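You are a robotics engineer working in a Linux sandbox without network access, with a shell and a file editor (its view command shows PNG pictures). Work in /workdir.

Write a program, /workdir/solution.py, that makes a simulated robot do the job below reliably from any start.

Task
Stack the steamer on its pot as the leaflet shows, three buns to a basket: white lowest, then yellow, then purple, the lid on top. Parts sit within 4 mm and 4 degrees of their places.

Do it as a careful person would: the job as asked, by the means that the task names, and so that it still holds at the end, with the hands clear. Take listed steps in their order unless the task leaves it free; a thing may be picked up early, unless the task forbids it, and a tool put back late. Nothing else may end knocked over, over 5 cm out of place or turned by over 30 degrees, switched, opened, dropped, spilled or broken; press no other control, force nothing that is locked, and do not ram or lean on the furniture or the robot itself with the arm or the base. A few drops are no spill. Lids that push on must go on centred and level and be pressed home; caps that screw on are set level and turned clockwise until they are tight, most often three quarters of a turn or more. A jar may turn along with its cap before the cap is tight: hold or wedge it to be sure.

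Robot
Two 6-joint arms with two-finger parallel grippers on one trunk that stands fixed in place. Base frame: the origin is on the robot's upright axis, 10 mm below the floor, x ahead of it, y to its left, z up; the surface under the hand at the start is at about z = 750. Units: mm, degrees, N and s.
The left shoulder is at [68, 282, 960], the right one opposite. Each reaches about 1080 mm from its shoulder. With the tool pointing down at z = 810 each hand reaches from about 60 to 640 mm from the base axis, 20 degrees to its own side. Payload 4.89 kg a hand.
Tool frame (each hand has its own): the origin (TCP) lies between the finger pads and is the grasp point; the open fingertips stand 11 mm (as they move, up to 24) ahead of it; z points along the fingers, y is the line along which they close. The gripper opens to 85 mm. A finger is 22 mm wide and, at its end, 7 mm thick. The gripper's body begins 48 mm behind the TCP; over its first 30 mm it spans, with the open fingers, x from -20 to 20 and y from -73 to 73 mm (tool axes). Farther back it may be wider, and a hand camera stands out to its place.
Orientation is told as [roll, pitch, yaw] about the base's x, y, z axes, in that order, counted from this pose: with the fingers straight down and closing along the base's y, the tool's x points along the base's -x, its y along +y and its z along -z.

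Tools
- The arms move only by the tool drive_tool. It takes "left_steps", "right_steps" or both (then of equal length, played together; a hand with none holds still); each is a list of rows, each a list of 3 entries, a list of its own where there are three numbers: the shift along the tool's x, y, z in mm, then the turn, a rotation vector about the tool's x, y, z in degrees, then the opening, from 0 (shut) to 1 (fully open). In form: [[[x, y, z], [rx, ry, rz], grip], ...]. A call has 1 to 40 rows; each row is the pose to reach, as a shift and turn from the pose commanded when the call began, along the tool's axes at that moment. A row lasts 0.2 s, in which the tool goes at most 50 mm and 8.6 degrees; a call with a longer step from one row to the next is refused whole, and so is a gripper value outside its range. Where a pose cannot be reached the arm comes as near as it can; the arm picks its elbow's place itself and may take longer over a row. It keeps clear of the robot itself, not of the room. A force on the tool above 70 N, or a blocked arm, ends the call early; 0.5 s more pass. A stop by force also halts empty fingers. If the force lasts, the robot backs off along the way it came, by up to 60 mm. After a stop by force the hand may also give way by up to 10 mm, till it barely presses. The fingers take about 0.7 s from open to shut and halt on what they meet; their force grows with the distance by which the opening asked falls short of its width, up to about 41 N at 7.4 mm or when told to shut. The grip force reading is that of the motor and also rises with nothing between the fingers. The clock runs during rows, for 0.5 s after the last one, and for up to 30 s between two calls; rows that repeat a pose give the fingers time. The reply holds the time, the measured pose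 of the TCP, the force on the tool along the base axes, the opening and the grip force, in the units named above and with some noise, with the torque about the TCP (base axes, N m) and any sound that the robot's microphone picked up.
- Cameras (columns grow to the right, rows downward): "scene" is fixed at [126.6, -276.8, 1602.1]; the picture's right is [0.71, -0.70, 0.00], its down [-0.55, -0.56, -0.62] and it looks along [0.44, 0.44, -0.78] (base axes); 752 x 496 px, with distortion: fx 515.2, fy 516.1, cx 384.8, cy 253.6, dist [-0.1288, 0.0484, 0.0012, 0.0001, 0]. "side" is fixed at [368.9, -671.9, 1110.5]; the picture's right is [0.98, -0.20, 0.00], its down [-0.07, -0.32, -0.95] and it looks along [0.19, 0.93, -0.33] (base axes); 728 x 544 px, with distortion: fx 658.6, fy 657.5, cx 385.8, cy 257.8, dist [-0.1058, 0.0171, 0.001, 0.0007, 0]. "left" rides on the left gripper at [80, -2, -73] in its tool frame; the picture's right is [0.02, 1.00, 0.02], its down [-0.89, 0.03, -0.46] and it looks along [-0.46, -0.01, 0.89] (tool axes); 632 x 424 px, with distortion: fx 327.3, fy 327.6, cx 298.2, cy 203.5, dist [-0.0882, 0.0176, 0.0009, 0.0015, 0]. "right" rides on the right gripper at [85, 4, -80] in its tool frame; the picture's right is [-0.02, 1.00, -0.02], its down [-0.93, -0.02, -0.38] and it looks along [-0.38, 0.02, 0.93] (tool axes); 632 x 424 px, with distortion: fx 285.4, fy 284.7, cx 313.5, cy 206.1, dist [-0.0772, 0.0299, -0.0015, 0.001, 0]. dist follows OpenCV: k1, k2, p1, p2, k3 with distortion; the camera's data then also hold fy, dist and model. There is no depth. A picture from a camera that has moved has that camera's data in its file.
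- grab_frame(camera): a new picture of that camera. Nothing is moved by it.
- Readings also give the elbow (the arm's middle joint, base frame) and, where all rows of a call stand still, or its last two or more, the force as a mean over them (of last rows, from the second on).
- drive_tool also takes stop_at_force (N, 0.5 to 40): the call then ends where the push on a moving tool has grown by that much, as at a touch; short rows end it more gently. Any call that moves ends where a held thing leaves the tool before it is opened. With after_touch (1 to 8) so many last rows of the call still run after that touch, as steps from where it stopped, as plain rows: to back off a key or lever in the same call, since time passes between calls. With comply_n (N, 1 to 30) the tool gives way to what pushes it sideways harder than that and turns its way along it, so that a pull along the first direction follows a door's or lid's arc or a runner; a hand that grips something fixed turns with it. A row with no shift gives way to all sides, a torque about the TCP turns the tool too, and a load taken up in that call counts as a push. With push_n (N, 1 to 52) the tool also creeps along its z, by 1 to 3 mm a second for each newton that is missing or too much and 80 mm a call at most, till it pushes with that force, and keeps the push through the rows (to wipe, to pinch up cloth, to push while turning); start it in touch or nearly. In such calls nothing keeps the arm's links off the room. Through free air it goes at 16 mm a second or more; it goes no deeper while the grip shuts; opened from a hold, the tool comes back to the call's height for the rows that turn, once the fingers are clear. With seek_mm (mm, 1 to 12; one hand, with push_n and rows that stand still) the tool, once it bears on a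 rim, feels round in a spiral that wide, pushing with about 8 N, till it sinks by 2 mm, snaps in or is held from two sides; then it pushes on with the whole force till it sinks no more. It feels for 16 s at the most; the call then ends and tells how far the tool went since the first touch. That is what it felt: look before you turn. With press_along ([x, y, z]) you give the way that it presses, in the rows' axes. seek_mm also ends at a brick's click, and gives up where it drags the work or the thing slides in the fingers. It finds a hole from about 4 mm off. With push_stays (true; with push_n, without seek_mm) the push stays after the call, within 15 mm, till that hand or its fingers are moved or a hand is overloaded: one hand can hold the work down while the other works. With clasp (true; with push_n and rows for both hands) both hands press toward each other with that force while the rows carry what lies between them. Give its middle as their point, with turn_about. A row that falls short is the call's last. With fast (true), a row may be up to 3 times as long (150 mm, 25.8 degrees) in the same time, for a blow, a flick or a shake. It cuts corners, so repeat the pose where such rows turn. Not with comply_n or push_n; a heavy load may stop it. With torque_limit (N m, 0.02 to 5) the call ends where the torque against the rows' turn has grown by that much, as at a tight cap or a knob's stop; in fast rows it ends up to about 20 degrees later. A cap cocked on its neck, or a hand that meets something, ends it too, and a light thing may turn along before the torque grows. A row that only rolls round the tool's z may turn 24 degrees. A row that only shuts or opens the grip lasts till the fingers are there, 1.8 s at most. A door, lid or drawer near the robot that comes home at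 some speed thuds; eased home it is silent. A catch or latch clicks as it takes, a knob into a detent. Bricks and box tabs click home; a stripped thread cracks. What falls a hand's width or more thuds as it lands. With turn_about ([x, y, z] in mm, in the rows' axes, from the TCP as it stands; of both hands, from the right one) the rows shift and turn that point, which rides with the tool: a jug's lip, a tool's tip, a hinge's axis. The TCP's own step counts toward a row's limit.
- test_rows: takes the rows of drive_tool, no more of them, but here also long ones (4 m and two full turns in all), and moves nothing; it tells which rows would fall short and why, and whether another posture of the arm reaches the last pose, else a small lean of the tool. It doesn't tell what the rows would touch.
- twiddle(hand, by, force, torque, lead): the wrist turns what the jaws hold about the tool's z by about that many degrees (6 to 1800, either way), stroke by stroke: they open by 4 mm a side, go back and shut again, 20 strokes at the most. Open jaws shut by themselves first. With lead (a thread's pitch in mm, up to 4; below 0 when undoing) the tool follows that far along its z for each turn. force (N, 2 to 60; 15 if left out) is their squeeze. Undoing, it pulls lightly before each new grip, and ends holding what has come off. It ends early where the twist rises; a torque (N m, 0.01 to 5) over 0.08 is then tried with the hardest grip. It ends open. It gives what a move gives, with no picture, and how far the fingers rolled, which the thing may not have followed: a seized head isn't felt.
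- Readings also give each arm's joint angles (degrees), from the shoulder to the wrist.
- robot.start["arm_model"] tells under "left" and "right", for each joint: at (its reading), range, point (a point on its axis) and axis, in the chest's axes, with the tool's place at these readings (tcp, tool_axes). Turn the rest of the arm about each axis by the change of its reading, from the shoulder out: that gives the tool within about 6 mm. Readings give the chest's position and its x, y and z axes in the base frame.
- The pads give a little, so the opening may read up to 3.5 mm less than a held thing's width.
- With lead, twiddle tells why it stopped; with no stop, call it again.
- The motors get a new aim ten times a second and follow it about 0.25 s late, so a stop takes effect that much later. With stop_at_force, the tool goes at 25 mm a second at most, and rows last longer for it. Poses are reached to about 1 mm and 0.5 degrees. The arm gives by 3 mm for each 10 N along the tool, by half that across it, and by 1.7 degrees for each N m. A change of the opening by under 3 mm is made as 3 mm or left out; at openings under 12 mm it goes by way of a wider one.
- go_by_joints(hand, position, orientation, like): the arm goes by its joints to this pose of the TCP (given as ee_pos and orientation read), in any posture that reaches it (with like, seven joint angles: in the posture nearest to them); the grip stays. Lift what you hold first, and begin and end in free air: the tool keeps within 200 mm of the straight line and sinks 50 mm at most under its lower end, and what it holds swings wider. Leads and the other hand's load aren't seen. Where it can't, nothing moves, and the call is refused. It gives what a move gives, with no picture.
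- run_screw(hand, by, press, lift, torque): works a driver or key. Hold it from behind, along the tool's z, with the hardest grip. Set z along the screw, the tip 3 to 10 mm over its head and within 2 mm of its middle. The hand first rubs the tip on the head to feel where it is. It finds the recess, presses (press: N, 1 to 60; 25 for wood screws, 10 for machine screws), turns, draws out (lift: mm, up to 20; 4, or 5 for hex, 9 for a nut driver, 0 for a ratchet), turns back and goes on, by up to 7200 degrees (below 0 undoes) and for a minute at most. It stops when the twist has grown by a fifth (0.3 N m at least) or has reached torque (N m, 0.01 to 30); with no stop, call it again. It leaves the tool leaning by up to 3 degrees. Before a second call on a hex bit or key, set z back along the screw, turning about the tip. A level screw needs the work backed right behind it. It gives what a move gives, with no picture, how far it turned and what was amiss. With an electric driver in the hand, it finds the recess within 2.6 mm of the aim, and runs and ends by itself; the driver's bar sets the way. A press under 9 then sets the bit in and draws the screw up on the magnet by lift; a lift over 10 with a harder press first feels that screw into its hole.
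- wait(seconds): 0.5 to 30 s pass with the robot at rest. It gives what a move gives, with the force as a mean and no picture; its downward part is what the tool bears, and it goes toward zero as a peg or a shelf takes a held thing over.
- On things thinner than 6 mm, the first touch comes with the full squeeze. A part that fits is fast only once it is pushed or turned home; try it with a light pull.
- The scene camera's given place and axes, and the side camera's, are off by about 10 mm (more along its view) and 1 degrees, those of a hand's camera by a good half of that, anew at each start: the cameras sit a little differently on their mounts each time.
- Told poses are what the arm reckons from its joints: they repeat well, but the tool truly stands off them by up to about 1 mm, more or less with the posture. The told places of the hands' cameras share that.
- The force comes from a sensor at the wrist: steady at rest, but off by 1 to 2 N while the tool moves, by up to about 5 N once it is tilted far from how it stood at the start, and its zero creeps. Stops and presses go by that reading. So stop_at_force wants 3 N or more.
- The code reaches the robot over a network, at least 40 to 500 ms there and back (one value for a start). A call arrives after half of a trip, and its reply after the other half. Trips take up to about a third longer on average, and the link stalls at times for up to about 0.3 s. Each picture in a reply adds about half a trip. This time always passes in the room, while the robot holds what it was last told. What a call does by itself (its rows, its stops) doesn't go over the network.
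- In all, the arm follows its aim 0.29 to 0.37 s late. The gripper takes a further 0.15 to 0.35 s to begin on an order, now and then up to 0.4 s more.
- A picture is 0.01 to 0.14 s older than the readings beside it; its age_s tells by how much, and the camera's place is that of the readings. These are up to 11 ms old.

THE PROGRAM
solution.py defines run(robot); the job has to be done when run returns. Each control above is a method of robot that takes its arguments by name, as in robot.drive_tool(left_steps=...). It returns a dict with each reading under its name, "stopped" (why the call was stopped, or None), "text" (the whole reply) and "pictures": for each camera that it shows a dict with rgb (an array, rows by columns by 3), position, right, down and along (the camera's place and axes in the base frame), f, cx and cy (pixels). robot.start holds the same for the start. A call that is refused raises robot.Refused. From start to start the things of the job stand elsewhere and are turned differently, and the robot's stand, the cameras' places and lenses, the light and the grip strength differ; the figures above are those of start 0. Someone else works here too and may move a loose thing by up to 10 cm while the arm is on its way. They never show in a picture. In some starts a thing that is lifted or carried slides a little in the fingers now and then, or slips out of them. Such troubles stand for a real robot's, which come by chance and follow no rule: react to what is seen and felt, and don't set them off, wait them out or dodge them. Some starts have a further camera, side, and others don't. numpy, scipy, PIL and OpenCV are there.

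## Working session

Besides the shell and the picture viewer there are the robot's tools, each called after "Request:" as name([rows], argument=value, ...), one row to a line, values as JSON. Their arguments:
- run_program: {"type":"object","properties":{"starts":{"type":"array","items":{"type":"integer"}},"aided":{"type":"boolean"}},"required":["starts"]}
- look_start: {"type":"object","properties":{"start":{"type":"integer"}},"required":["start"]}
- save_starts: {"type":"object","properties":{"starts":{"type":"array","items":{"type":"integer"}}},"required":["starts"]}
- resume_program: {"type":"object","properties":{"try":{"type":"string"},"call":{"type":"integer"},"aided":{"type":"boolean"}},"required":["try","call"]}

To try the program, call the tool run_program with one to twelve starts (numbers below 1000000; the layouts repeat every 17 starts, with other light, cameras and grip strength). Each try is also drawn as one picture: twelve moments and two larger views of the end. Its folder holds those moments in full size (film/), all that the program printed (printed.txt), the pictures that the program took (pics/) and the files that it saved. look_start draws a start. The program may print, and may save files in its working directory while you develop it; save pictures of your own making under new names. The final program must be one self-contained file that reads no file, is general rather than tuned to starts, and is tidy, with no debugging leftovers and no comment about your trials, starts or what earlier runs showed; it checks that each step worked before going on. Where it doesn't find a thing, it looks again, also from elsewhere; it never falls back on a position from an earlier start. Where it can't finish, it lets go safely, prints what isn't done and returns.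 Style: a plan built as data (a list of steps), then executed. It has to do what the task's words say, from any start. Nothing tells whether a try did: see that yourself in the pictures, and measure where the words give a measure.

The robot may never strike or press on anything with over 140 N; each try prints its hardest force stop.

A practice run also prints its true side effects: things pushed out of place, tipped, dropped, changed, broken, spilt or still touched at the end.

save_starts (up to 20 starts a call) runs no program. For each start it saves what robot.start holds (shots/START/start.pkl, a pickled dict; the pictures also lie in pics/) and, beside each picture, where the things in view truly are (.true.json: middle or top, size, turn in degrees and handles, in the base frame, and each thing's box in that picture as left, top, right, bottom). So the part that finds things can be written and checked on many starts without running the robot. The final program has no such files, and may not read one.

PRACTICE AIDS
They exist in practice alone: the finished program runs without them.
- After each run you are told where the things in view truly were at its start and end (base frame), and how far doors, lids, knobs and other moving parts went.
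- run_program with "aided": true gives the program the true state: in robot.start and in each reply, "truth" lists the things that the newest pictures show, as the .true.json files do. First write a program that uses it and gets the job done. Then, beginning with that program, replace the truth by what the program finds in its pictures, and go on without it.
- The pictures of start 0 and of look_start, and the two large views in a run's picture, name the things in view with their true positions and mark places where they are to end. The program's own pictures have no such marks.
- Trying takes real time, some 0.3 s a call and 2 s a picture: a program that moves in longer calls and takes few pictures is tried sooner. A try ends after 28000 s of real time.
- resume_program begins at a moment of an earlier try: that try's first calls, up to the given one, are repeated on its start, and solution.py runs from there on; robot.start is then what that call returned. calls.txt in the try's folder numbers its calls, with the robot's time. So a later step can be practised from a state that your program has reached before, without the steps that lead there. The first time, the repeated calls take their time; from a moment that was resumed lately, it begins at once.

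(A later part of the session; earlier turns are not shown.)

```bash
cd /workdir && ls -la . src runs && cat src/a_head.py src/b_const.py src/c_geom.py src/d_view.py
```

```text
.:
total 160
drwxr-xr-x  8 agent agent  4096 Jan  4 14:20 .
drwxr-xr-x 22 root  root   4096 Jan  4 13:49 ..
-rw-r--r--  1 agent agent 28246 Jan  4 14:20 all.py
-rw-r--r--  1 agent agent  1400 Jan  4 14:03 ba0.py
-rw-r--r--  1 agent agent  2223 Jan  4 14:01 base0.py
-rw-r--r--  1 agent agent  2895 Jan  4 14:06 cal0.py
-rw-r--r--  1 agent agent  1341 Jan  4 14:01 cam0.py
-rw-r--r--  1 agent agent  1544 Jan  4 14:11 dev_collect.py
-rw-r--r--  1 agent agent   469 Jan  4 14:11 dev_rec.py
-rw-r--r--  1 agent agent   174 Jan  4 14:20 ed.py
-rw-r--r--  1 agent agent  2967 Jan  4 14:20 lib.py
-rw-r--r--  1 agent agent   665 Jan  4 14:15 lm.py
-rw-r--r--  1 agent agent   530 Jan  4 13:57 mont.py
drwxr-xr-x  2 agent agent  4096 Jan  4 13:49 pics
drwxr-xr-x 14 agent agent  4096 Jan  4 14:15 runs
drwxr-xr-x 28 agent agent  4096 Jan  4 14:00 shots
-rw-r--r--  1 agent agent 16586 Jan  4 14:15 solution.py
drwxr-xr-x  2 agent agent  4096 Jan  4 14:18 src
drwxr-xr-x  3 agent agent  4096 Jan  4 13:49 start0
-rw-r--r--  1 agent agent   336 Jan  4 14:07 t1.py
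-rw-r--r--  1 agent agent  1639 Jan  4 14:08 t2.py
-rw-r--r--  1 agent agent   830 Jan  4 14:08 t3.py
-rw-r--r--  1 agent agent   583 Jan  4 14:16 t4.py
-rw-r--r--  1 agent agent   546 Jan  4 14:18 t5.py
-rw-r--r--  1 agent agent  1045 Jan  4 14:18 t6.py
-rw-r--r--  1 agent agent  1144 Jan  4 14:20 t7.py
-rw-r--r--  1 agent agent  1894 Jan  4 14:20 t8.py
-rw-r--r--  1 agent agent  2177 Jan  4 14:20 t9.py
-rw-r--r--  1 agent agent   261 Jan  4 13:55 truth.py
drwxr-xr-x  2 agent agent  4096 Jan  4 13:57 v

runs:
total 56
drwxr-xr-x 14 agent agent 4096 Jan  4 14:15 .
drwxr-xr-x  8 agent agent 4096 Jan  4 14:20 ..
drwxr-xr-x  4 agent agent 4096 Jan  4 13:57 002_start0
drwxr-xr-x  4 agent agent 4096 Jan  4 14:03 004_start0
drwxr-xr-x  4 agent agent 4096 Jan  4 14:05 005_start0
drwxr-xr-x  4 agent agent 4096 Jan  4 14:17 006_start10
drwxr-xr-x  4 agent agent 4096 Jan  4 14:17 006_start11
drwxr-xr-x  4 agent agent 4096 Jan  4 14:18 006_start12
drwxr-xr-x  4 agent agent 4096 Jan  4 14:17 006_start14
drwxr-xr-x  4 agent agent 4096 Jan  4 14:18 006_start15
drwxr-xr-x  4 agent agent 4096 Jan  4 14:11 006_start16
drwxr-xr-x  4 agent agent 4096 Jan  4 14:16 006_start19
drwxr-xr-x  4 agent agent 4096 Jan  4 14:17 006_start21
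drwxr-xr-x  4 agent agent 4096 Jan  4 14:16 007_start16

src:
total 52
drwxr-xr-x 2 agent agent 4096 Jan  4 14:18 .
drwxr-xr-x 8 agent agent 4096 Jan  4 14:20 ..
-rw-r--r-- 1 agent agent  603 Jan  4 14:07 a_head.py
-rw-r--r-- 1 agent agent  374 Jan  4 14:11 b_const.py
-rw-r--r-- 1 agent agent 2734 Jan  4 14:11 c_geom.py
-rw-r--r-- 1 agent agent 5759 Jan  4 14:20 d_view.py
-rw-r--r-- 1 agent agent 3384 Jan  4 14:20 e_shapes.py
-rw-r--r-- 1 agent agent 9284 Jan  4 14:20 f_fit.py
-rw-r--r-- 1 agent agent 6108 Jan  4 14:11 g_arm.py
"""Stack a bamboo steamer on its pot: three baskets with three buns each, then the lid.

The hand cameras are first calibrated on the table top. Every part is then found by fitting
its known shape to pictures, and each step of PLAN is repeated until pictures confirm it.
Lengths are in mm and angles in degrees, in the robot's base frame.
"""
import copy
import itertools
import math
from dataclasses import dataclass, field, replace

import cv2
import numpy as np
from scipy.ndimage import maximum_filter
from scipy.optimize import least_squares, minimize
from scipy.spatial.transform import Rotation

FULL_OPENING = 85.0
ROW_SHIFT, ROW_TURN = 45.0, 7.8

# Views for calibration: roll, pitch and yaw of the tool, its distance, and its aim's offset.
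CALIBRATION_VIEWS = [((0, -10, 0), 360, (40, 0)), ((0, 15, 85), 250, (0, -30)), ((22, 25, 20), 300, (-40, -50)),
                     ((0, 28, 0), 230, (-30, 0)), ((-22, 20, -20), 330, (0, 50)), ((0, 15, -85), 370, (-40, 20))]

# ---------------------------------------------------------------- geometry

UP = np.array([0.0, 0.0, 1.0])
FINGERS_DOWN = np.diag([-1.0, 1.0, -1.0])


def norm(v):
    return np.linalg.norm(v, axis=-1)


def unit(v):
    return v / np.maximum(norm(v), 1e-9)[..., None]


def wrap(angle, period=360.0):
    return (angle + period / 2) % period - period / 2


def heading(v):
    return math.degrees(math.atan2(v[1], v[0]))


def toward(angle):
    return np.array([math.cos(math.radians(angle)), math.sin(math.radians(angle)), 0.0])


def spin(vector):
    return Rotation.from_rotvec(vector, degrees=True).as_matrix()


def spin_vector(matrix):
    return Rotation.from_matrix(matrix).as_rotvec(degrees=True)


def angle_between(a, b):
    return math.degrees(math.atan2(norm(np.cross(a, b)), a @ b))


def swing(a, b):
    """The shortest rotation that takes direction a to direction b."""
    return spin(unit(np.cross(a, b)) * angle_between(a, b))


def tool_axes(roll, pitch, yaw):
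    return Rotation.from_euler('xyz', [roll, pitch, yaw], degrees=True).as_matrix() @ FINGERS_DOWN


def apart(a, b):
    """Distance as seen from above."""
    return norm((a - b)[..., :2])


def tip_length(opening):
    """How far the fingertips stand ahead of the TCP; they swing on an arc."""
    return math.sqrt(57.0 ** 2 - (opening / 2 - 6.0) ** 2) - 32.8


def finger_boxes(opening):
    """The pads and their links, each as x, y and z spans in the tool frame."""
    half, tip = opening / 2, tip_length(opening)
    one_side = [((-11, 11), (half, half + 8), (tip - 20, tip)),
                ((-11, 11), (half, half + 15), (tip - 38, tip - 20)),
                ((-14, 14), (half + 2, half + 30), (tip - 52, tip - 36)),
                ((-20, 20), (half - 14, max(half + 31, 54)), (tip - 78, tip - 50))]
    return [(x, (side * y[0], side * y[1]), z) for side in (1, -1) for x, y, z in one_side]


def box_corners(box):
    return np.array(list(itertools.product(*box)), float)


@dataclass(frozen=True, eq=False)
class Pose:
    pos: np.ndarray
    axes: np.ndarray = field(default_factory=lambda: np.eye(3))

    def __matmul__(self, other):
        return Pose(self.place(other.pos), self.axes @ other.axes)

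    def inverse(self):
        return Pose(-self.pos @ self.axes, self.axes.T)

    def place(self, points):
        return self.pos + points @ self.axes.T

    def local(self, points):
        return (points - self.pos) @ self.axes

    def shifted(self, shift):
        return Pose(self.pos + shift, self.axes)

    def raised(self, height):
        return self.shifted(height * UP)

    def at_height(self, z):
        return self.raised(z - self.pos[2])

    @property
    def axis(self):
        return self.axes[:, 2]


# ---------------------------------------------------------------- pictures

class View:
    """One picture, with the camera's lens and place."""

    def __init__(self, picture):
        self.rgb = blur(np.asarray(picture['rgb'], np.float32), 0.7) + 12.0
        self.pos = np.array(picture['position'], float)
        u, _, v = np.linalg.svd(np.array([picture[k] for k in ('right', 'down', 'along')], float).T)
        self.axes = u @ v
        self.focal = np.array([picture['f'], picture.get('fy', picture['f'])])
        self.centre = np.array([picture['cx'], picture['cy']])
        self.dist = np.array(picture.get('dist', np.zeros(5)), float)
        self.log = np.log(self.rgb)
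        self.free = np.zeros(self.rgb.shape[:2], np.float32)
        self.free[3:-3, 3:-3] = 1.0

    def corrected(self, error):
        """The same picture, with the camera shifted and turned along its own axes."""
        view = copy.copy(self)
        view.pos = self.pos + self.axes @ error[:3]
        view.axes = self.axes @ spin(error[3:6])
        return view

    def project(self, points):
        local = (points - self.pos) @ self.axes
        depth = np.maximum(local[..., 2], 0.4 * norm(local))
        x, y = local[..., 0] / depth, local[..., 1] / depth
        k1, k2, p1, p2, k3 = self.dist
        r = x * x + y * y
        gain = 1 + r * (k1 + r * (k2 + r * k3))
        bent = np.stack([x * gain + 2 * p1 * x * y + p2 * (r + 2 * x * x),
                         y * gain + p1 * (r + 2 * y * y) + 2 * p2 * x * y], -1)
        return bent * self.focal + self.centre

    def hide(self, corners, margin=4):
        """Leave out what a convex body with these corners covers."""
        hull = cv2.convexHull(np.round(self.project(corners)).astype(np.int32))
        cv2.fillConvexPoly(self.free, hull, 0.0)
        cv2.polylines(self.free, [hull], True, 0.0, 2 * margin)

    def shows(self, pixels):
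        return sample(self.free, pixels) > 0.99


def sample(image, pixels):
    """Interpolate an image at an array of (column, row) places."""
    shape = pixels.shape[:-1]
    grid = pixels.reshape(-1, shape[-1], 2).astype(np.float32)
    values = cv2.remap(image, grid, None, cv2.INTER_LINEAR, borderMode=cv2.BORDER_REPLICATE)
    return values.reshape(shape + image.shape[2:])


def blur(image, sigma):
    return cv2.GaussianBlur(image, (0, 0), sigma)


def level_grid(centre, half, pitch):
    """Points of a level square; columns run along x and rows along y."""
    steps = np.arange(-round(half / pitch), round(half / pitch) + 1) * pitch
    return centre + np.stack(np.broadcast_arrays(steps[None, :], steps[:, None], 0.0), -1)


def peak_offset(before, at, after):
    """Where the parabola through three neighbouring values has its top."""
    return np.clip(0.5 * (before - after) / np.minimum(before - 2 * at + after, -1e-9), -1, 1)


def table_matches(views, centre, pitch, reach):
    """Pairs of camera rays that meet the same patch of table texture."""
    grid = level_grid(centre, 260, pitch)
    half, maps = int(18 / pitch), []
    for view in views:
        pixels = view.project(grid)
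        grey = sample(view.log, pixels).mean(-1)
        detail = blur(grey, 1) - blur(grey, 5)
        whole = cv2.erode(view.shows(pixels).astype(np.uint8), np.ones((2 * half + 1,) * 2))
        maps.append((detail / np.sqrt(blur(detail * detail, 6) + 1e-6), whole))
    wide = half + reach
    spots = list(itertools.product(range(wide, len(grid) - wide, half), repeat=2))
    matches = []
    for i, j in itertools.combinations(range(len(views)), 2):
        pairs = []
        for r, c in spots:
            if not (maps[i][1][r, c] and maps[j][1][r, c]):
                continue
            score = cv2.matchTemplate(maps[j][0][r - wide:r + wide + 1, c - wide:c + wide + 1],
                                      maps[i][0][r - half:r + half + 1, c - half:c + half + 1],
                                      cv2.TM_CCOEFF_NORMED)
            _, best, _, (u, v) = cv2.minMaxLoc(score)
            if best > 0.7 and 0 < u < 2 * reach and 0 < v < 2 * reach:
                shift = [u - reach + peak_offset(*score[v, u - 1:u + 2]),
                         v - reach + peak_offset(*score[v - 1:v + 2, u]), 0.0]
                pairs.append([grid[r, c], grid[r, c] + pitch * np.array(shift)])
        if pairs:
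            ends = np.array(pairs).transpose(1, 0, 2)
            matches.append([(k, (end - views[k].pos) @ views[k].axes) for k, end in zip((i, j), ends)])
    return matches


def calibrate(views, centre):
    """A hand camera's mounting error and the table's height, such that all views agree.

    Also returns how many patches of the table agree with the result.
    """
    guess = np.r_[np.zeros(6), centre[2]]
    spread = np.array([6, 6, 6, 0.6, 0.6, 0.6, 30])

    def misfit(x, matches):
        fixed = [view.corrected(x) for view in views]
        gaps = [0.3 * (x - guess) / spread]
        for pair in matches:
            hits = []
            for k, rays in pair:
                rays = rays @ fixed[k].axes.T
                hits.append(fixed[k].pos + rays * (x[6] - fixed[k].pos[2]) / rays[:, 2:])
            height = sum(fixed[k].pos[2] - x[6] for k, _ in pair)
            gaps.append((hits[0] - hits[1])[:, :2].ravel() * 600 / height)
        return np.concatenate(gaps)

    x = guess
    for pitch, reach, noise in ((2.0, 16, 1.5), (2.0, 5, 0.8), (1.25, 4, 0.4)):
        matches = table_matches([view.corrected(x) for view in views], np.r_[centre[:2], x[6]], pitch, reach)
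        for loss in ('soft_l1', 'cauchy'):
            fit = least_squares(misfit, x, loss=loss, f_scale=noise, args=(matches,))
            x = fit.x
    return x[:6], x[6], int((norm(fit.fun[7:].reshape(-1, 2)) < 0.8).sum())
```

```bash
cd /workdir && cat src/e_shapes.py src/f_fit.py
```

```text
# ---------------------------------------------------------------- shapes
# All parts share one scale, which is measured; the figures are for a basket of radius 80.

RADIUS = 80.0
WALL_RADIUS = 74.0       # middle of the basket's wall, where it is pinched
MOUTH_RADIUS = 68.6
BASKET_FLOOR = 13.0
KNOB_RADIUS, KNOB_HEIGHT = 14.0, 48.0
BUN_RADIUS, BUN_WAIST = 21.3, 12.0
BUN_PROFILE = [(18.2, 0), (20.6, 4), (21.3, 10), (20.6, 16), (18.3, 22), (14.5, 26.7), (9.0, 30.3), (3.0, 32)]
BUNS = ('white', 'yellow', 'purple')
HEIGHT = {'pot': 78.0, 'basket': 60.0, 'lid': 56.0, **dict.fromkeys(BUNS, 32.0)}
SEAT = {'pot': 70.0, 'basket': 52.0}

# Weights on the logarithms of red, green and blue that make a surface stand out.
BRIGHT = np.array([0.4, 0.4, 0.2])
GREY = np.array([-0.7, -0.7, 1.4])
BUN_TONE = {'white': np.array([-0.1, -0.3, 1.1]), 'yellow': np.array([0.8, 0.4, -0.9]),
            'purple': np.array([0.1, -1.0, 0.9])}


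@dataclass(frozen=True, eq=False)
class Edge:
    """A circular edge. It shows while the line of sight's outward slope is within `slopes`."""
    radius: float
    height: float
    tone: np.ndarray = None  # what is stronger inside it than outside; None for any contrast
    slopes: tuple = (-9.0, 9.0)


EDGES = {'pot': [Edge(82.4, 69.3, GREY, (-1.0, 9.0)), Edge(82.4, 69.3, None, (-1.0, 9.0)), Edge(70.4, 77.0)],
         'basket': [Edge(MOUTH_RADIUS, 59.7, -BRIGHT, (-0.1, 9.0)), Edge(80.0, 51.5, None, (-0.7, 9.0)),
                    Edge(73.2, 57.8, BRIGHT, (0.2, 9.0)), Edge(71.6, 59.6, None, (-9.0, -1.1)),
                    Edge(74.2, 52.0, -BRIGHT, (0.5, 9.0)), Edge(69.0, 45.7, -BRIGHT, (-9.0, -0.1)),
                    Edge(79.9, 0.3, None, (0.2, 9.0))],
         'lid': [Edge(80.0, 21.0, None, (-2.0, 9.0)), Edge(KNOB_RADIUS, 54.0, -BRIGHT, (-9.0, 0.1)),
                 Edge(80.0, 0.0, None, (0.2, 9.0))],
         **{colour: [Edge(BUN_RADIUS, BUN_WAIST, tone)] for colour, tone in BUN_TONE.items()}}


def circle(count):
    return np.array([toward(360 * k / count) for k in range(count)])


@dataclass(eq=False)
class Thing:
    """A part, with its pose at the middle of its underside."""
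    kind: str
    pose: Pose
    scale: float
    support: float = 0.0  # share of its visible outline that the last fit found

    @property
    def is_bun(self):
        return self.kind in BUNS

    @property
    def radius(self):
        return self.scale * (BUN_RADIUS if self.is_bun else RADIUS)

    @property
    def middle(self):
        return self.place(UP * (BUN_WAIST if self.is_bun else HEIGHT[self.kind] * 0.7))

    @property
    def top(self):
        return self.place(UP * HEIGHT[self.kind])

    @property
    def tilt(self):
        return angle_between(self.pose.axis, UP)

    def place(self, points):
        return self.pose.place(points * self.scale)

    def at(self, pose):
        return replace(self, pose=pose)

    def turned(self, rotation):
        """The same thing, turned about its middle."""
        return self.at(Pose(self.middle + rotation @ (self.pose.pos - self.middle), rotation @ self.pose.axes))

    def adjusted(self, change):
        """Shifted along x, y and z, tipped about x and y, and grown by so many percent."""
        tipped = self.turned(spin([change[3], change[4], 0.0]))
        return replace(tipped, pose=tipped.pose.shifted(change[:3]), scale=self.scale * (1 + change[5] / 100))


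# ---------------------------------------------------------------- finding things in pictures

RIM_POINTS = circle(96)
BUN_SURFACE = np.concatenate([circle(48) * r + UP * z for r, z in BUN_PROFILE])


def outline(thing, view):
    """Yields the thing's visible edges: points in its own frame, outward normals in the picture, tone."""
    if thing.is_bun:
        normals = circle(40)[:, :2]
        outermost = (view.project(thing.place(BUN_SURFACE)) @ normals.T).argmax(0)
        yield BUN_SURFACE[outermost], normals, BUN_TONE[thing.kind]
        return
    eye = thing.pose.local(view.pos) / thing.scale
    for edge in EDGES[thing.kind]:
        radial = RIM_POINTS[::3] if edge.radius < 30 else RIM_POINTS
        points = radial * edge.radius + UP * edge.height
        slope = ((eye - points) * radial).sum(1) / max(eye[2] - edge.height, 1e-3)
        seen = (edge.slopes[0] < slope) & (slope < edge.slopes[1])
        along = view.project(thing.place(points + np.cross(UP, radial))) - view.project(thing.place(points))
        yield points[seen], unit(along[seen, ::-1] * [-1, 1]), edge.tone


def contrast(gradient, tone):
    """Strength of an edge from the colour gradient across it, outward."""
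    if tone is not None:
        return -gradient @ tone
    mean = gradient.mean(-1, keepdims=True)
    return np.sqrt(mean[..., 0] ** 2 + 2 * ((gradient - mean) ** 2).sum(-1))


def edge_table(thing, views, width):
    """For each outline point: the edge strength at whole-pixel steps along its normal, and how
    far along it the point moves for each of the six changes that Thing.adjusted takes."""
    steps = np.arange(-width - 1, width + 2)[None, :, None]
    variants = [thing.adjusted(0.5 * change) for change in np.eye(6)]
    strengths, levers = [np.zeros((0, 2 * width + 1))], [np.zeros((0, 6))]
    for view in views:
        for points, normals, tone in outline(thing, view):
            if not len(points):
                continue
            pixels = view.project(thing.place(points))
            seen = view.shows(pixels)
            line = pixels[:, None] + steps * normals[:, None]
            sideways = normals[:, None, ::-1] * [-1, 1]
            colours = sum(sample(view.rgb, line + k * sideways) for k in (-1.5, 0, 1.5))
            gradient = (colours[:, 2:] - colours[:, :-2]) / cv2.blur(colours, (13, 1))[:, 1:-1]
            strength = contrast(gradient, tone) * view.shows(line[:, 1:-1])
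            moves = [((view.project(v.place(points)) - pixels) * normals).sum(1) * 2 for v in variants]
            strengths.append(np.maximum(strength[seen], 0))
            levers.append(np.array(moves).T[seen])
    return np.concatenate(strengths).astype(np.float32), np.concatenate(levers)


def best_change(strengths, levers, spread):
    """The change within about the spread that lays most outline points on edges."""
    width, rows = strengths.shape[1] // 2, np.arange(len(levers))
    gain = strengths / (strengths + 0.15)
    draws = np.random.default_rng(0).standard_normal((1500, 6)) * (spread > 0)
    mean, shape = np.zeros(6), np.eye(6)
    for count in (1500, 600, 400, 400):
        tries = mean + draws[:count] @ shape.T
        shifts = np.clip(np.rint((tries * spread) @ levers.T), -width, width).astype(int)
        score = gain[rows, shifts + width].mean(1) - 0.003 * (tries ** 2).sum(1)
        elite = tries[np.argsort(-score)[:20]]
        mean, shape = elite[:5].mean(0), np.linalg.cholesky(np.cov(elite.T) + 1e-4 * np.eye(6))
    return elite[0] * spread


def fit(thing, views, shift=6.0, rise=4.0, tip=3.0, growth=0.0):
    """Refine a thing's pose from its edges. The figures tell how uncertain it is beforehand."""
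    tip = 0.0 if thing.is_bun else tip
    spread = np.array([shift, shift, rise, tip, tip, growth])
    strengths, levers = edge_table(thing, views, 60)
    if len(levers) < 12:
        return replace(thing, support=0.0)
    total = best_change(strengths, levers, spread)
    stiffness = 1 / np.maximum(spread, 1e-4) ** 2
    for noise in (1.5, 0.8, 0.6):
        strengths, levers = edge_table(thing.adjusted(total), views, 5)
        if len(levers) < 12:
            return replace(thing, support=0.0)
        coarse = np.maximum(1.0, norm(levers[:, :3]) / 1.5)
        crest = (strengths[:, 1:-1] >= strengths[:, :-2]) & (strengths[:, 1:-1] >= strengths[:, 2:])
        merit = crest * strengths[:, 1:-1] / (1 + (np.arange(-4, 5) / (2 * noise * coarse[:, None])) ** 2)
        rows, at = np.arange(len(levers)), merit.argmax(1) + 1
        height = strengths[rows, at] * (merit.max(1) > 0)
        offsets = at - 5 + peak_offset(strengths[rows, at - 1], strengths[rows, at], strengths[rows, at + 1])
        change = np.zeros(6)
        for _ in range(5):
            misfit = (offsets - levers @ change) / coarse
            weight = height ** 2 / (height ** 2 + 0.08 ** 2) / (1 + (misfit / noise) ** 2) / coarse ** 2
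            change = np.linalg.solve((levers.T * weight) @ levers + np.diag(stiffness),
                                     (levers.T * weight) @ offsets - stiffness * total)
        total = total + change
    found = (height > 0.06) & (abs(misfit) < 1.2)
    return replace(thing.adjusted(total), support=found.sum() / (len(found) + 2.0))


def candidates(kind, views, centre, half, scale, count):
    """The places round a centre where the main edges of such a thing, standing there, show best."""
    pitch, total, weight = 3.0, 0.0, 0.0
    for edge in EDGES[kind][:2]:
        grid = level_grid(centre + UP * edge.height * scale, half, pitch)
        offsets = level_grid(np.zeros(3), edge.radius * scale + 12, pitch)
        ring = np.exp(-0.5 * ((norm(offsets) - edge.radius * scale) / 3.0) ** 2)
        ring, outward = ring / ring.sum(), unit(offsets)
        cos, sin = outward[..., 0], outward[..., 1]
        flow, valid = np.zeros((2,) + grid.shape[:2]), 0.0
        for view in views:
            pixels = view.project(grid)
            seen = view.shows(pixels) * unit(view.pos - grid)[..., 2] ** 3
            dy, dx = np.gradient(blur(sample(view.log, pixels), 0.8), axis=(0, 1))
            if edge.tone is None:
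                strength = (dx * dx + dy * dy).sum(-1) + 0.01
                flow += np.array([(dx * dx - dy * dy).sum(-1), 2 * (dx * dy).sum(-1)]) * seen / strength
            else:
                dx, dy = -dx @ edge.tone, -dy @ edge.tone
                flow += np.array([dx, dy]) * seen / (np.hypot(dx, dy) + 0.05)
            valid = valid + seen
        kernels = (cos * cos - sin * sin, 2 * cos * sin) if edge.tone is None else (cos, sin)
        for layer, kernel in zip(flow, kernels):
            total = total + cv2.filter2D(layer, -1, ring * kernel, borderType=cv2.BORDER_CONSTANT)
        weight = weight + cv2.filter2D(valid, -1, ring, borderType=cv2.BORDER_CONSTANT) + 0.1
    score = total / weight
    rows, columns = np.nonzero((score == maximum_filter(score, 11)) & (score > 0.12))
    best = np.argsort(-score[rows, columns])[:count]
    return [Thing(kind, Pose(np.r_[grid[r, c, :2], centre[2]]), scale) for r, c in zip(rows[best], columns[best])]


def slats(basket, views):
    """The direction of a basket's slats in its own frame, and how plainly they show (0 to 1)."""
    floor = level_grid(UP * BASKET_FLOOR, 64, 1.0)
    total, weight = 0j, 200.0
    for view in views:
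        eye = basket.pose.local(view.pos) / basket.scale
        mouth = floor + (eye - floor) * (HEIGHT['basket'] - BASKET_FLOOR) / (eye[2] - BASKET_FLOOR)
        pixels = view.project(basket.place(floor))
        seen = view.shows(pixels) & (norm(floor[..., :2]) < 58) & (norm(mouth[..., :2]) < 62)
        dy, dx = np.gradient(blur(sample(view.log, pixels) @ BRIGHT, 1.0))
        doubled = ((dx + 1j * dy) ** 2)[seen]
        total += (doubled / (abs(doubled) + 0.02 ** 2)).sum()
        weight += seen.sum()
    return np.degrees(np.angle(total)) / 2 + 90, abs(total) / weight


def handles(pot, views):
    """The direction of a pot's handles in its own frame, and how much darker they are than their ground."""
    angles = np.arange(0.0, 360.0)
    ahead, across = circle(360)[:, None], np.roll(circle(360), -90, 0)[:, None]
    legs = [(r, side * 22.0, 0.0, side) for r in (92, 96, 100) for side in (1, -1)]
    r, t, dr, dt = np.array(legs + [(108.0, t, 1.0, 0.0) for t in (-12, 0, 12)]).T[..., None]
    total, weight = 0.0, 4.0
    for view in views:
        pixels = view.project(pot.place(np.array([ahead * (r + k * dr) + across * (t + k * dt) + UP * 58
                                                  for k in (-7, 0, 7)])))
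        shade, seen = sample(view.log, pixels) @ BRIGHT, view.shows(pixels).all(0)
        total = total + (np.clip((shade[0] + shade[2]) / 2 - shade[1], -0.8, 0.8) * seen).sum(1)
        weight = weight + seen.sum(1)
    darkness = (total[:180] + total[180:]) / (weight[:180] + weight[180:])
    return angles[darkness.argmax()], darkness.max()


def face_colours(centre, radius, view):
    """Logarithmic colours of a disc that faces the camera, where it shows."""
    disc = np.concatenate([circle(count) * radius * share for count, share in ((6, .3), (12, .65), (18, 1))])
    pixels = view.project(centre + disc @ swing(UP, view.pos - centre).T)
    return sample(view.log, pixels)[view.shows(pixels)]
```

```bash
cd /workdir && cat src/g_arm.py lib.py truth.py ed.py dev_rec.py lm.py; cat dev_collect.py
```

```text
# ---------------------------------------------------------------- arms

class Setback(Exception):
    """An attempt at a step has gone wrong; the step may be tried afresh."""


@dataclass
class Posture:
    slack: float        # reach to spare, mm
    twist: float        # last joint
    bearing: float      # direction of the arm's plane
    joints: np.ndarray  # elbow and the three wrist joints

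    @property
    def possible(self):
        return self.slack > 3 and abs(self.twist) < 172


class Arm:
    """One arm with its gripper and hand camera."""

    def __init__(self, robot, side):
        self.robot, self.side, self.reply = robot, side, robot.start
        model = robot.start['arm_model'][side]
        point, axis = np.array(model['point']), np.array(model['axis'])
        self.base = point[0] + robot.start['chest position']
        self.upper = norm(np.cross(point[3] - point[1], axis[1]))
        self.fore = norm(np.cross(point[4] - point[3], axis[1]))
        self.sidestep = (point[5] - point[0]) @ axis[1]
        self.wrist = abs((point[6] - point[5]) @ axis[5])
        self.tool = abs((model['tcp'] - point[5]) @ axis[6])
        self.outward = np.sign(self.base[1])
        self.asked_opening = min(self.opening, FULL_OPENING)
        self.camera_error = None
        view = View(robot.start['pictures'].get(side) or self.picture())
        self.mount = self.pose.inverse() @ Pose(view.pos, view.axes)

    @property
    def pose(self):
        return Pose(np.array(self.reply[self.side + '_ee_pos'], float),
                    tool_axes(*self.reply[self.side + '_orientation']))

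    @property
    def opening(self):
        return self.reply[self.side + '_opening']

    def picture(self):
        return self.robot.grab_frame(camera=self.side)['pictures'][self.side]

    def look(self):
        """A new view of the hand camera, with the fingers masked."""
        view = View(self.picture())
        if self.camera_error is not None:
            view = view.corrected(self.camera_error)
        for box in finger_boxes(self.opening):
            view.hide(self.pose.place(box_corners(box)), 20 if self.camera_error is None else 5)
        return view

    def aiming(self, target, distance, axes):
        """The tool pose with these axes whose camera looks straight at the target."""
        return Pose(target - axes @ (self.mount.pos + distance * self.mount.axis), axes)

    def posture(self, pose):
        """Inverse kinematics, elbow up."""
        third = pose.pos - self.tool * pose.axis
        span = max(apart(third, self.base), abs(self.sidestep) + 1)
        bearing = heading(third - self.base) - math.degrees(math.asin(self.sidestep / span))
        ahead, across = toward(bearing), toward(bearing + 90)
        link = unit(ahead * -pose.axis[2] + UP * (pose.axis @ ahead))
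        second = third - self.wrist * link
        first = second - self.sidestep * across
        out, up = (first - self.base) @ ahead, first[2] - self.base[2]
        reach = math.hypot(out, up)
        bend = (reach ** 2 + self.upper ** 2 - self.fore ** 2) / (2 * reach * self.upper)
        rise = math.atan2(up, out) + math.acos(min(1.0, bend))
        elbow = self.base + self.upper * (math.cos(rise) * ahead + math.sin(rise) * UP)
        twist = math.degrees(math.atan2(-link @ pose.axes[:, 1], -link @ pose.axes[:, 0]))
        slack = min(self.upper + self.fore - reach, out - 150)
        return Posture(slack, twist, bearing, np.array([elbow, first, second, third]))

    def line(self, start, end, pace=1.0):
        """One pose per row from start to end, eased, turning the way the last joint allows."""
        first, last = (Rotation.from_matrix(p.axes @ FINGERS_DOWN).as_euler('xyz', degrees=True)
                       for p in (start, end))
        before, after = self.posture(start), self.posture(end)
        unwound = after.twist + after.bearing - before.twist - before.bearing
        turn, shift = last - first, end.pos - start.pos
        turn[2] = unwound + wrap(turn[2] - unwound)
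        degrees = math.sqrt(turn @ turn + abs(turn[0] * turn[2]))
        count = math.ceil(max(norm(shift) / ROW_SHIFT, degrees / ROW_TURN) / pace + 1.0)
        steps = np.r_[0.5, np.ones(max(count - 2, 0)), 0.5]
        return [Pose(start.pos + share * shift, tool_axes(*(first + share * turn)))
                for share in np.cumsum(steps) / steps.sum()]

    def drive(self, rows, **options):
        self.reply = self.robot.drive_tool(**{self.side + '_steps': rows}, **options)
        return self.reply['stopped']

    def follow(self, poses, opening=None, **options):
        """Pass through the poses, one per row. Returns why it stopped early, if it did."""
        if opening is not None:
            self.asked_opening = opening
        while poses:
            back, rows = self.pose.inverse(), []
            for pose in poses[:40]:
                step = back @ pose
                turn = spin_vector(step.axes)
                if rows and norm(turn) > 160:
                    break
                rows.append([step.pos.tolist(), turn.tolist(), self.asked_opening / FULL_OPENING])
            poses = poses[len(rows):]
            stopped = self.drive(rows, **options)
            if stopped:
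                return stopped
        return None

    def move(self, *waypoints, opening=None, pace=1.0):
        """Move through free air."""
        legs = zip((self.pose,) + waypoints, waypoints)
        stopped = self.follow([pose for leg in legs for pose in self.line(*leg, pace)], opening)
        if stopped:
            raise Setback(f'the {self.side} hand was stopped: {stopped}')
        if norm(self.pose.pos - waypoints[-1].pos) > 10:
            raise Setback(f'the {self.side} hand fell short')

    def feel(self, pose, force, pace=0.11):
        """Creep to the pose; tells whether a touch ended the move."""
        return bool(self.follow(self.line(self.pose, pose, pace), stop_at_force=force))

    def grip(self, opening):
        self.asked_opening = opening
        self.drive([[[0, 0, 0], [0, 0, 0], opening / FULL_OPENING]] * 3)

import glob,pickle,time,sys
exec(compile(''.join(open(f).read() for f in sorted(glob.glob('/workdir/src/*.py'))),'/workdir/all.py','exec'))
open('/workdir/all.py','w').write(''.join(open(f).read() for f in sorted(glob.glob('/workdir/src/*.py'))))
np.set_printoptions(suppress=True,precision=2,linewidth=170)
def mkview(s,err=None):
    v=View(s['pic'])
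    if err is not None: v=v.corrected(err)
    for h in ('left','right'):
        r=s['read']; p=np.array(r[h+'_ee_pos']); R=tool_axes(*r[h+'_orientation'])
        if h==s['cam']:
          for b in finger_boxes(r[h+'_opening']):
            v.hide(p+np.array(list(itertools.product(*b)))@R.T, 4 if err is not None else 18)
    return v
def grid_img(ims,nc,name='v/m.png'):
    ims=list(ims)
    while len(ims)%nc: ims.append(ims[0]*0)
    cv2.imwrite(name,np.clip(np.vstack([np.hstack(ims[i:i+nc]) for i in range(0,len(ims),nc)]),0,255).astype(np.uint8)[...,::-1])
def crop(v,P,half,size=400,gain=1.3,draw=None):
    """virtual camera looking at P, upright, half-width in mm"""
    a=unit(P-v.pos); r=unit(np.cross(a,UP)) if abs(a[2])<.97 else unit(np.cross(a,[1,0,0.])); d=np.cross(a,r)
    g=(np.arange(size)-size/2)*2*half/size
    uv=v.project(P+g[None,:,None]*r+g[:,None,None]*d).astype(np.float32)
    im=np.clip(cv2.remap(v.rgb,uv,None,cv2.INTER_CUBIC)*gain,0,255).astype(np.uint8)
    for Q,col in (draw or []):
        Q=np.reshape(Q,(-1,3))-v.pos; Q=Q*(norm(P-v.pos)/(Q@a))[:,None]
        for q in Q: cv2.circle(im,(int(round(q@r*size/2/half+size/2)),int(round(q@d*size/2/half+size/2))),1,col,-1)
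    return im
def ring(r,z,n=36): 
    a=np.arange(n)*2*np.pi/n; return np.c_[r*np.cos(a),r*np.sin(a),np.full(n,z)]
import os
from truth import truth
class Replay:
    """feeds a logged run's pictures to Arm.look()"""
    def __init__(s,d):
        s.dir=sorted(glob.glob('/workdir/runs/'+d))[-1]; s.start,s.log=pickle.load(open(s.dir+'/log.pkl','rb')); s.n=int(s.dir.split('start')[-1])
        s.arms={h:Arm(s,h) for h in('left','right')}
        s.calls=[i+1 for i,(n,kw,r) in enumerate(s.log) if n=='grab_frame' and kw['camera'] in s.arms]
        f=s.dir+'/cal.pkl'
        if os.path.exists(f):
            s.cal=pickle.load(open(f,'rb'))
            for h in s.arms: s.arms[h].camera_error=s.cal[h][0]
    def side(s,call): return s.log[call-1][1]['camera']
    def grab_frame(s,camera): return s.log[s.i][2]
    def view(s,call):
        s.i=call-1; a=s.arms[s.side(call)]
        a.reply=next((r for n,kw,r in s.log[:call][::-1] if 'left_ee_pos' in r),s.start)
        return a.look()
    def truth(s,call): return s.log[call-1][2].get('truth',[])
def kind_of(t):
    n=t['name']
    return n.split()[1] if 'frozen' in n else n.split()[-1] if n.split()[-1] in('pot','basket','lid') else None
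def true_thing(t):
    k=kind_of(t); s=t['size'][1]/223 if k=='pot' else t['size'][0]/(42.4 if k in BUNS else 160)
    return Thing(k,Pose(np.array(t['centre'])-UP*HEIGHT[k]*s/2,spin([0,0,t['yaw']])),s)
import json,glob
def truth(s):
    out={}
    for f in sorted(glob.glob(f'/workdir/shots/{s}/pics/*.true.json')):
        for t in json.load(open(f))['things']:
            out[(t['name'],tuple(t.get('centre',t.get('top',[]))))]=t
    return list(out.values())
def sub(f,a,b,n=1):
    f='/workdir/src/'+f; s=open(f).read()
    assert s.count(a)>=1,(f,a); assert n!=1 or s.count(a)==1,('many',f,a)
    open(f,'w').write(s.replace(a,b))

class Recorder:
    """development only: logs every call, keeps pictures with readings and truth"""
    def __init__(s, robot):
        s.r=robot; s.start=robot.start; s.Refused=robot.Refused; s.log=[]; s.last=robot.start
    def __getattr__(s, name):
        def call(**kw):
            r=getattr(s.r,name)(**kw); s.log.append((name,kw,r)); return r
        return call
    def save(s):
        import pickle
        pickle.dump((s.start,s.log),open('log.pkl','wb'))
import sys,pickle,cv2,numpy as np,glob
d=sorted(glob.glob('runs/'+sys.argv[1]))[-1]
st,L=pickle.load(open(d+'/log.pkl','rb'))
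P={i+1:(c,p) for i,(n,kw,r) in enumerate(L) for c,p in r['pictures'].items()}
K=list(P)
idx=eval(sys.argv[2]); sc=float(sys.argv[3]); nc=int(sys.argv[4])
ims=[]
for i in idx:
    if i not in P: continue
    im=cv2.resize(P[i][1]['rgb'][...,::-1],(int(632*sc),int(424*sc)),interpolation=cv2.INTER_CUBIC if sc>1 else cv2.INTER_AREA)
    cv2.putText(im,f"{i} {P[i][0]}",(5,15),0,.5,(0,255,255),1); ims.append(im)
while len(ims)%nc: ims.append(ims[0]*0)
cv2.imwrite('v/m.png',np.vstack([np.hstack(ims[i:i+nc]) for i in range(0,len(ims),nc)]))

def run(robot):
    rec=Recorder(robot)
    try:
        A={h:Arm(rec,h) for h in('left','right')}
        park=lambda a:Pose(np.array([480,a.outward*400,1060.]),FINGERS_DOWN)
        T=robot.start['truth']
        for a in A.values(): a.move(park(a))
        for h,a in A.items():
            o=a.outward
            for x,pitch,ys in ((620,20,(420,300,180)),(760,0,(180,300,420))) if h=='left' else ((600,20,(-240,-120,0)),(680,5,(0,-120,-240))):
                for y in ys:
                    a.move(Pose(np.array([x,y,1090.]),tool_axes(0,pitch,0))); a.look()
            for rpy,d,off in CALIBRATION_VIEWS:
                p=a.aiming(np.array([520+off[0],o*80+off[1],745.]),d,tool_axes(*rpy)); a.move(p); a.look()
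                q=a.posture(a.pose); print(h,q.slack.round(),round(q.twist,1),round(q.bearing,1),q.joints[0].round(),a.reply[h+'_joint angles'],a.reply[h+'_elbow'],(a.pose.pos-p.pos).round(1))
            a.move(Pose(a.pose.at_height(1000).pos,FINGERS_DOWN))
            for t in T:
                if ('steamer' in t['name'] and 'leaf' not in t['name'] and h=='left') or (h=='right' and 'frozen' in t['name'] and (t['tilt'] or t['centre'][0]%2<1)):
                    c=np.array(t['centre'])
                    for pitch in (10,0,-10,-20,-30):
                        p=a.aiming(c,250 if h=='left' else 230,tool_axes(0,pitch,0 if h=='right' else heading(c-a.base)))
                        if a.posture(p).possible: a.move(p); a.look(); break
            a.move(park(a))
    finally:
        rec.save(); print(' '*3000)
```

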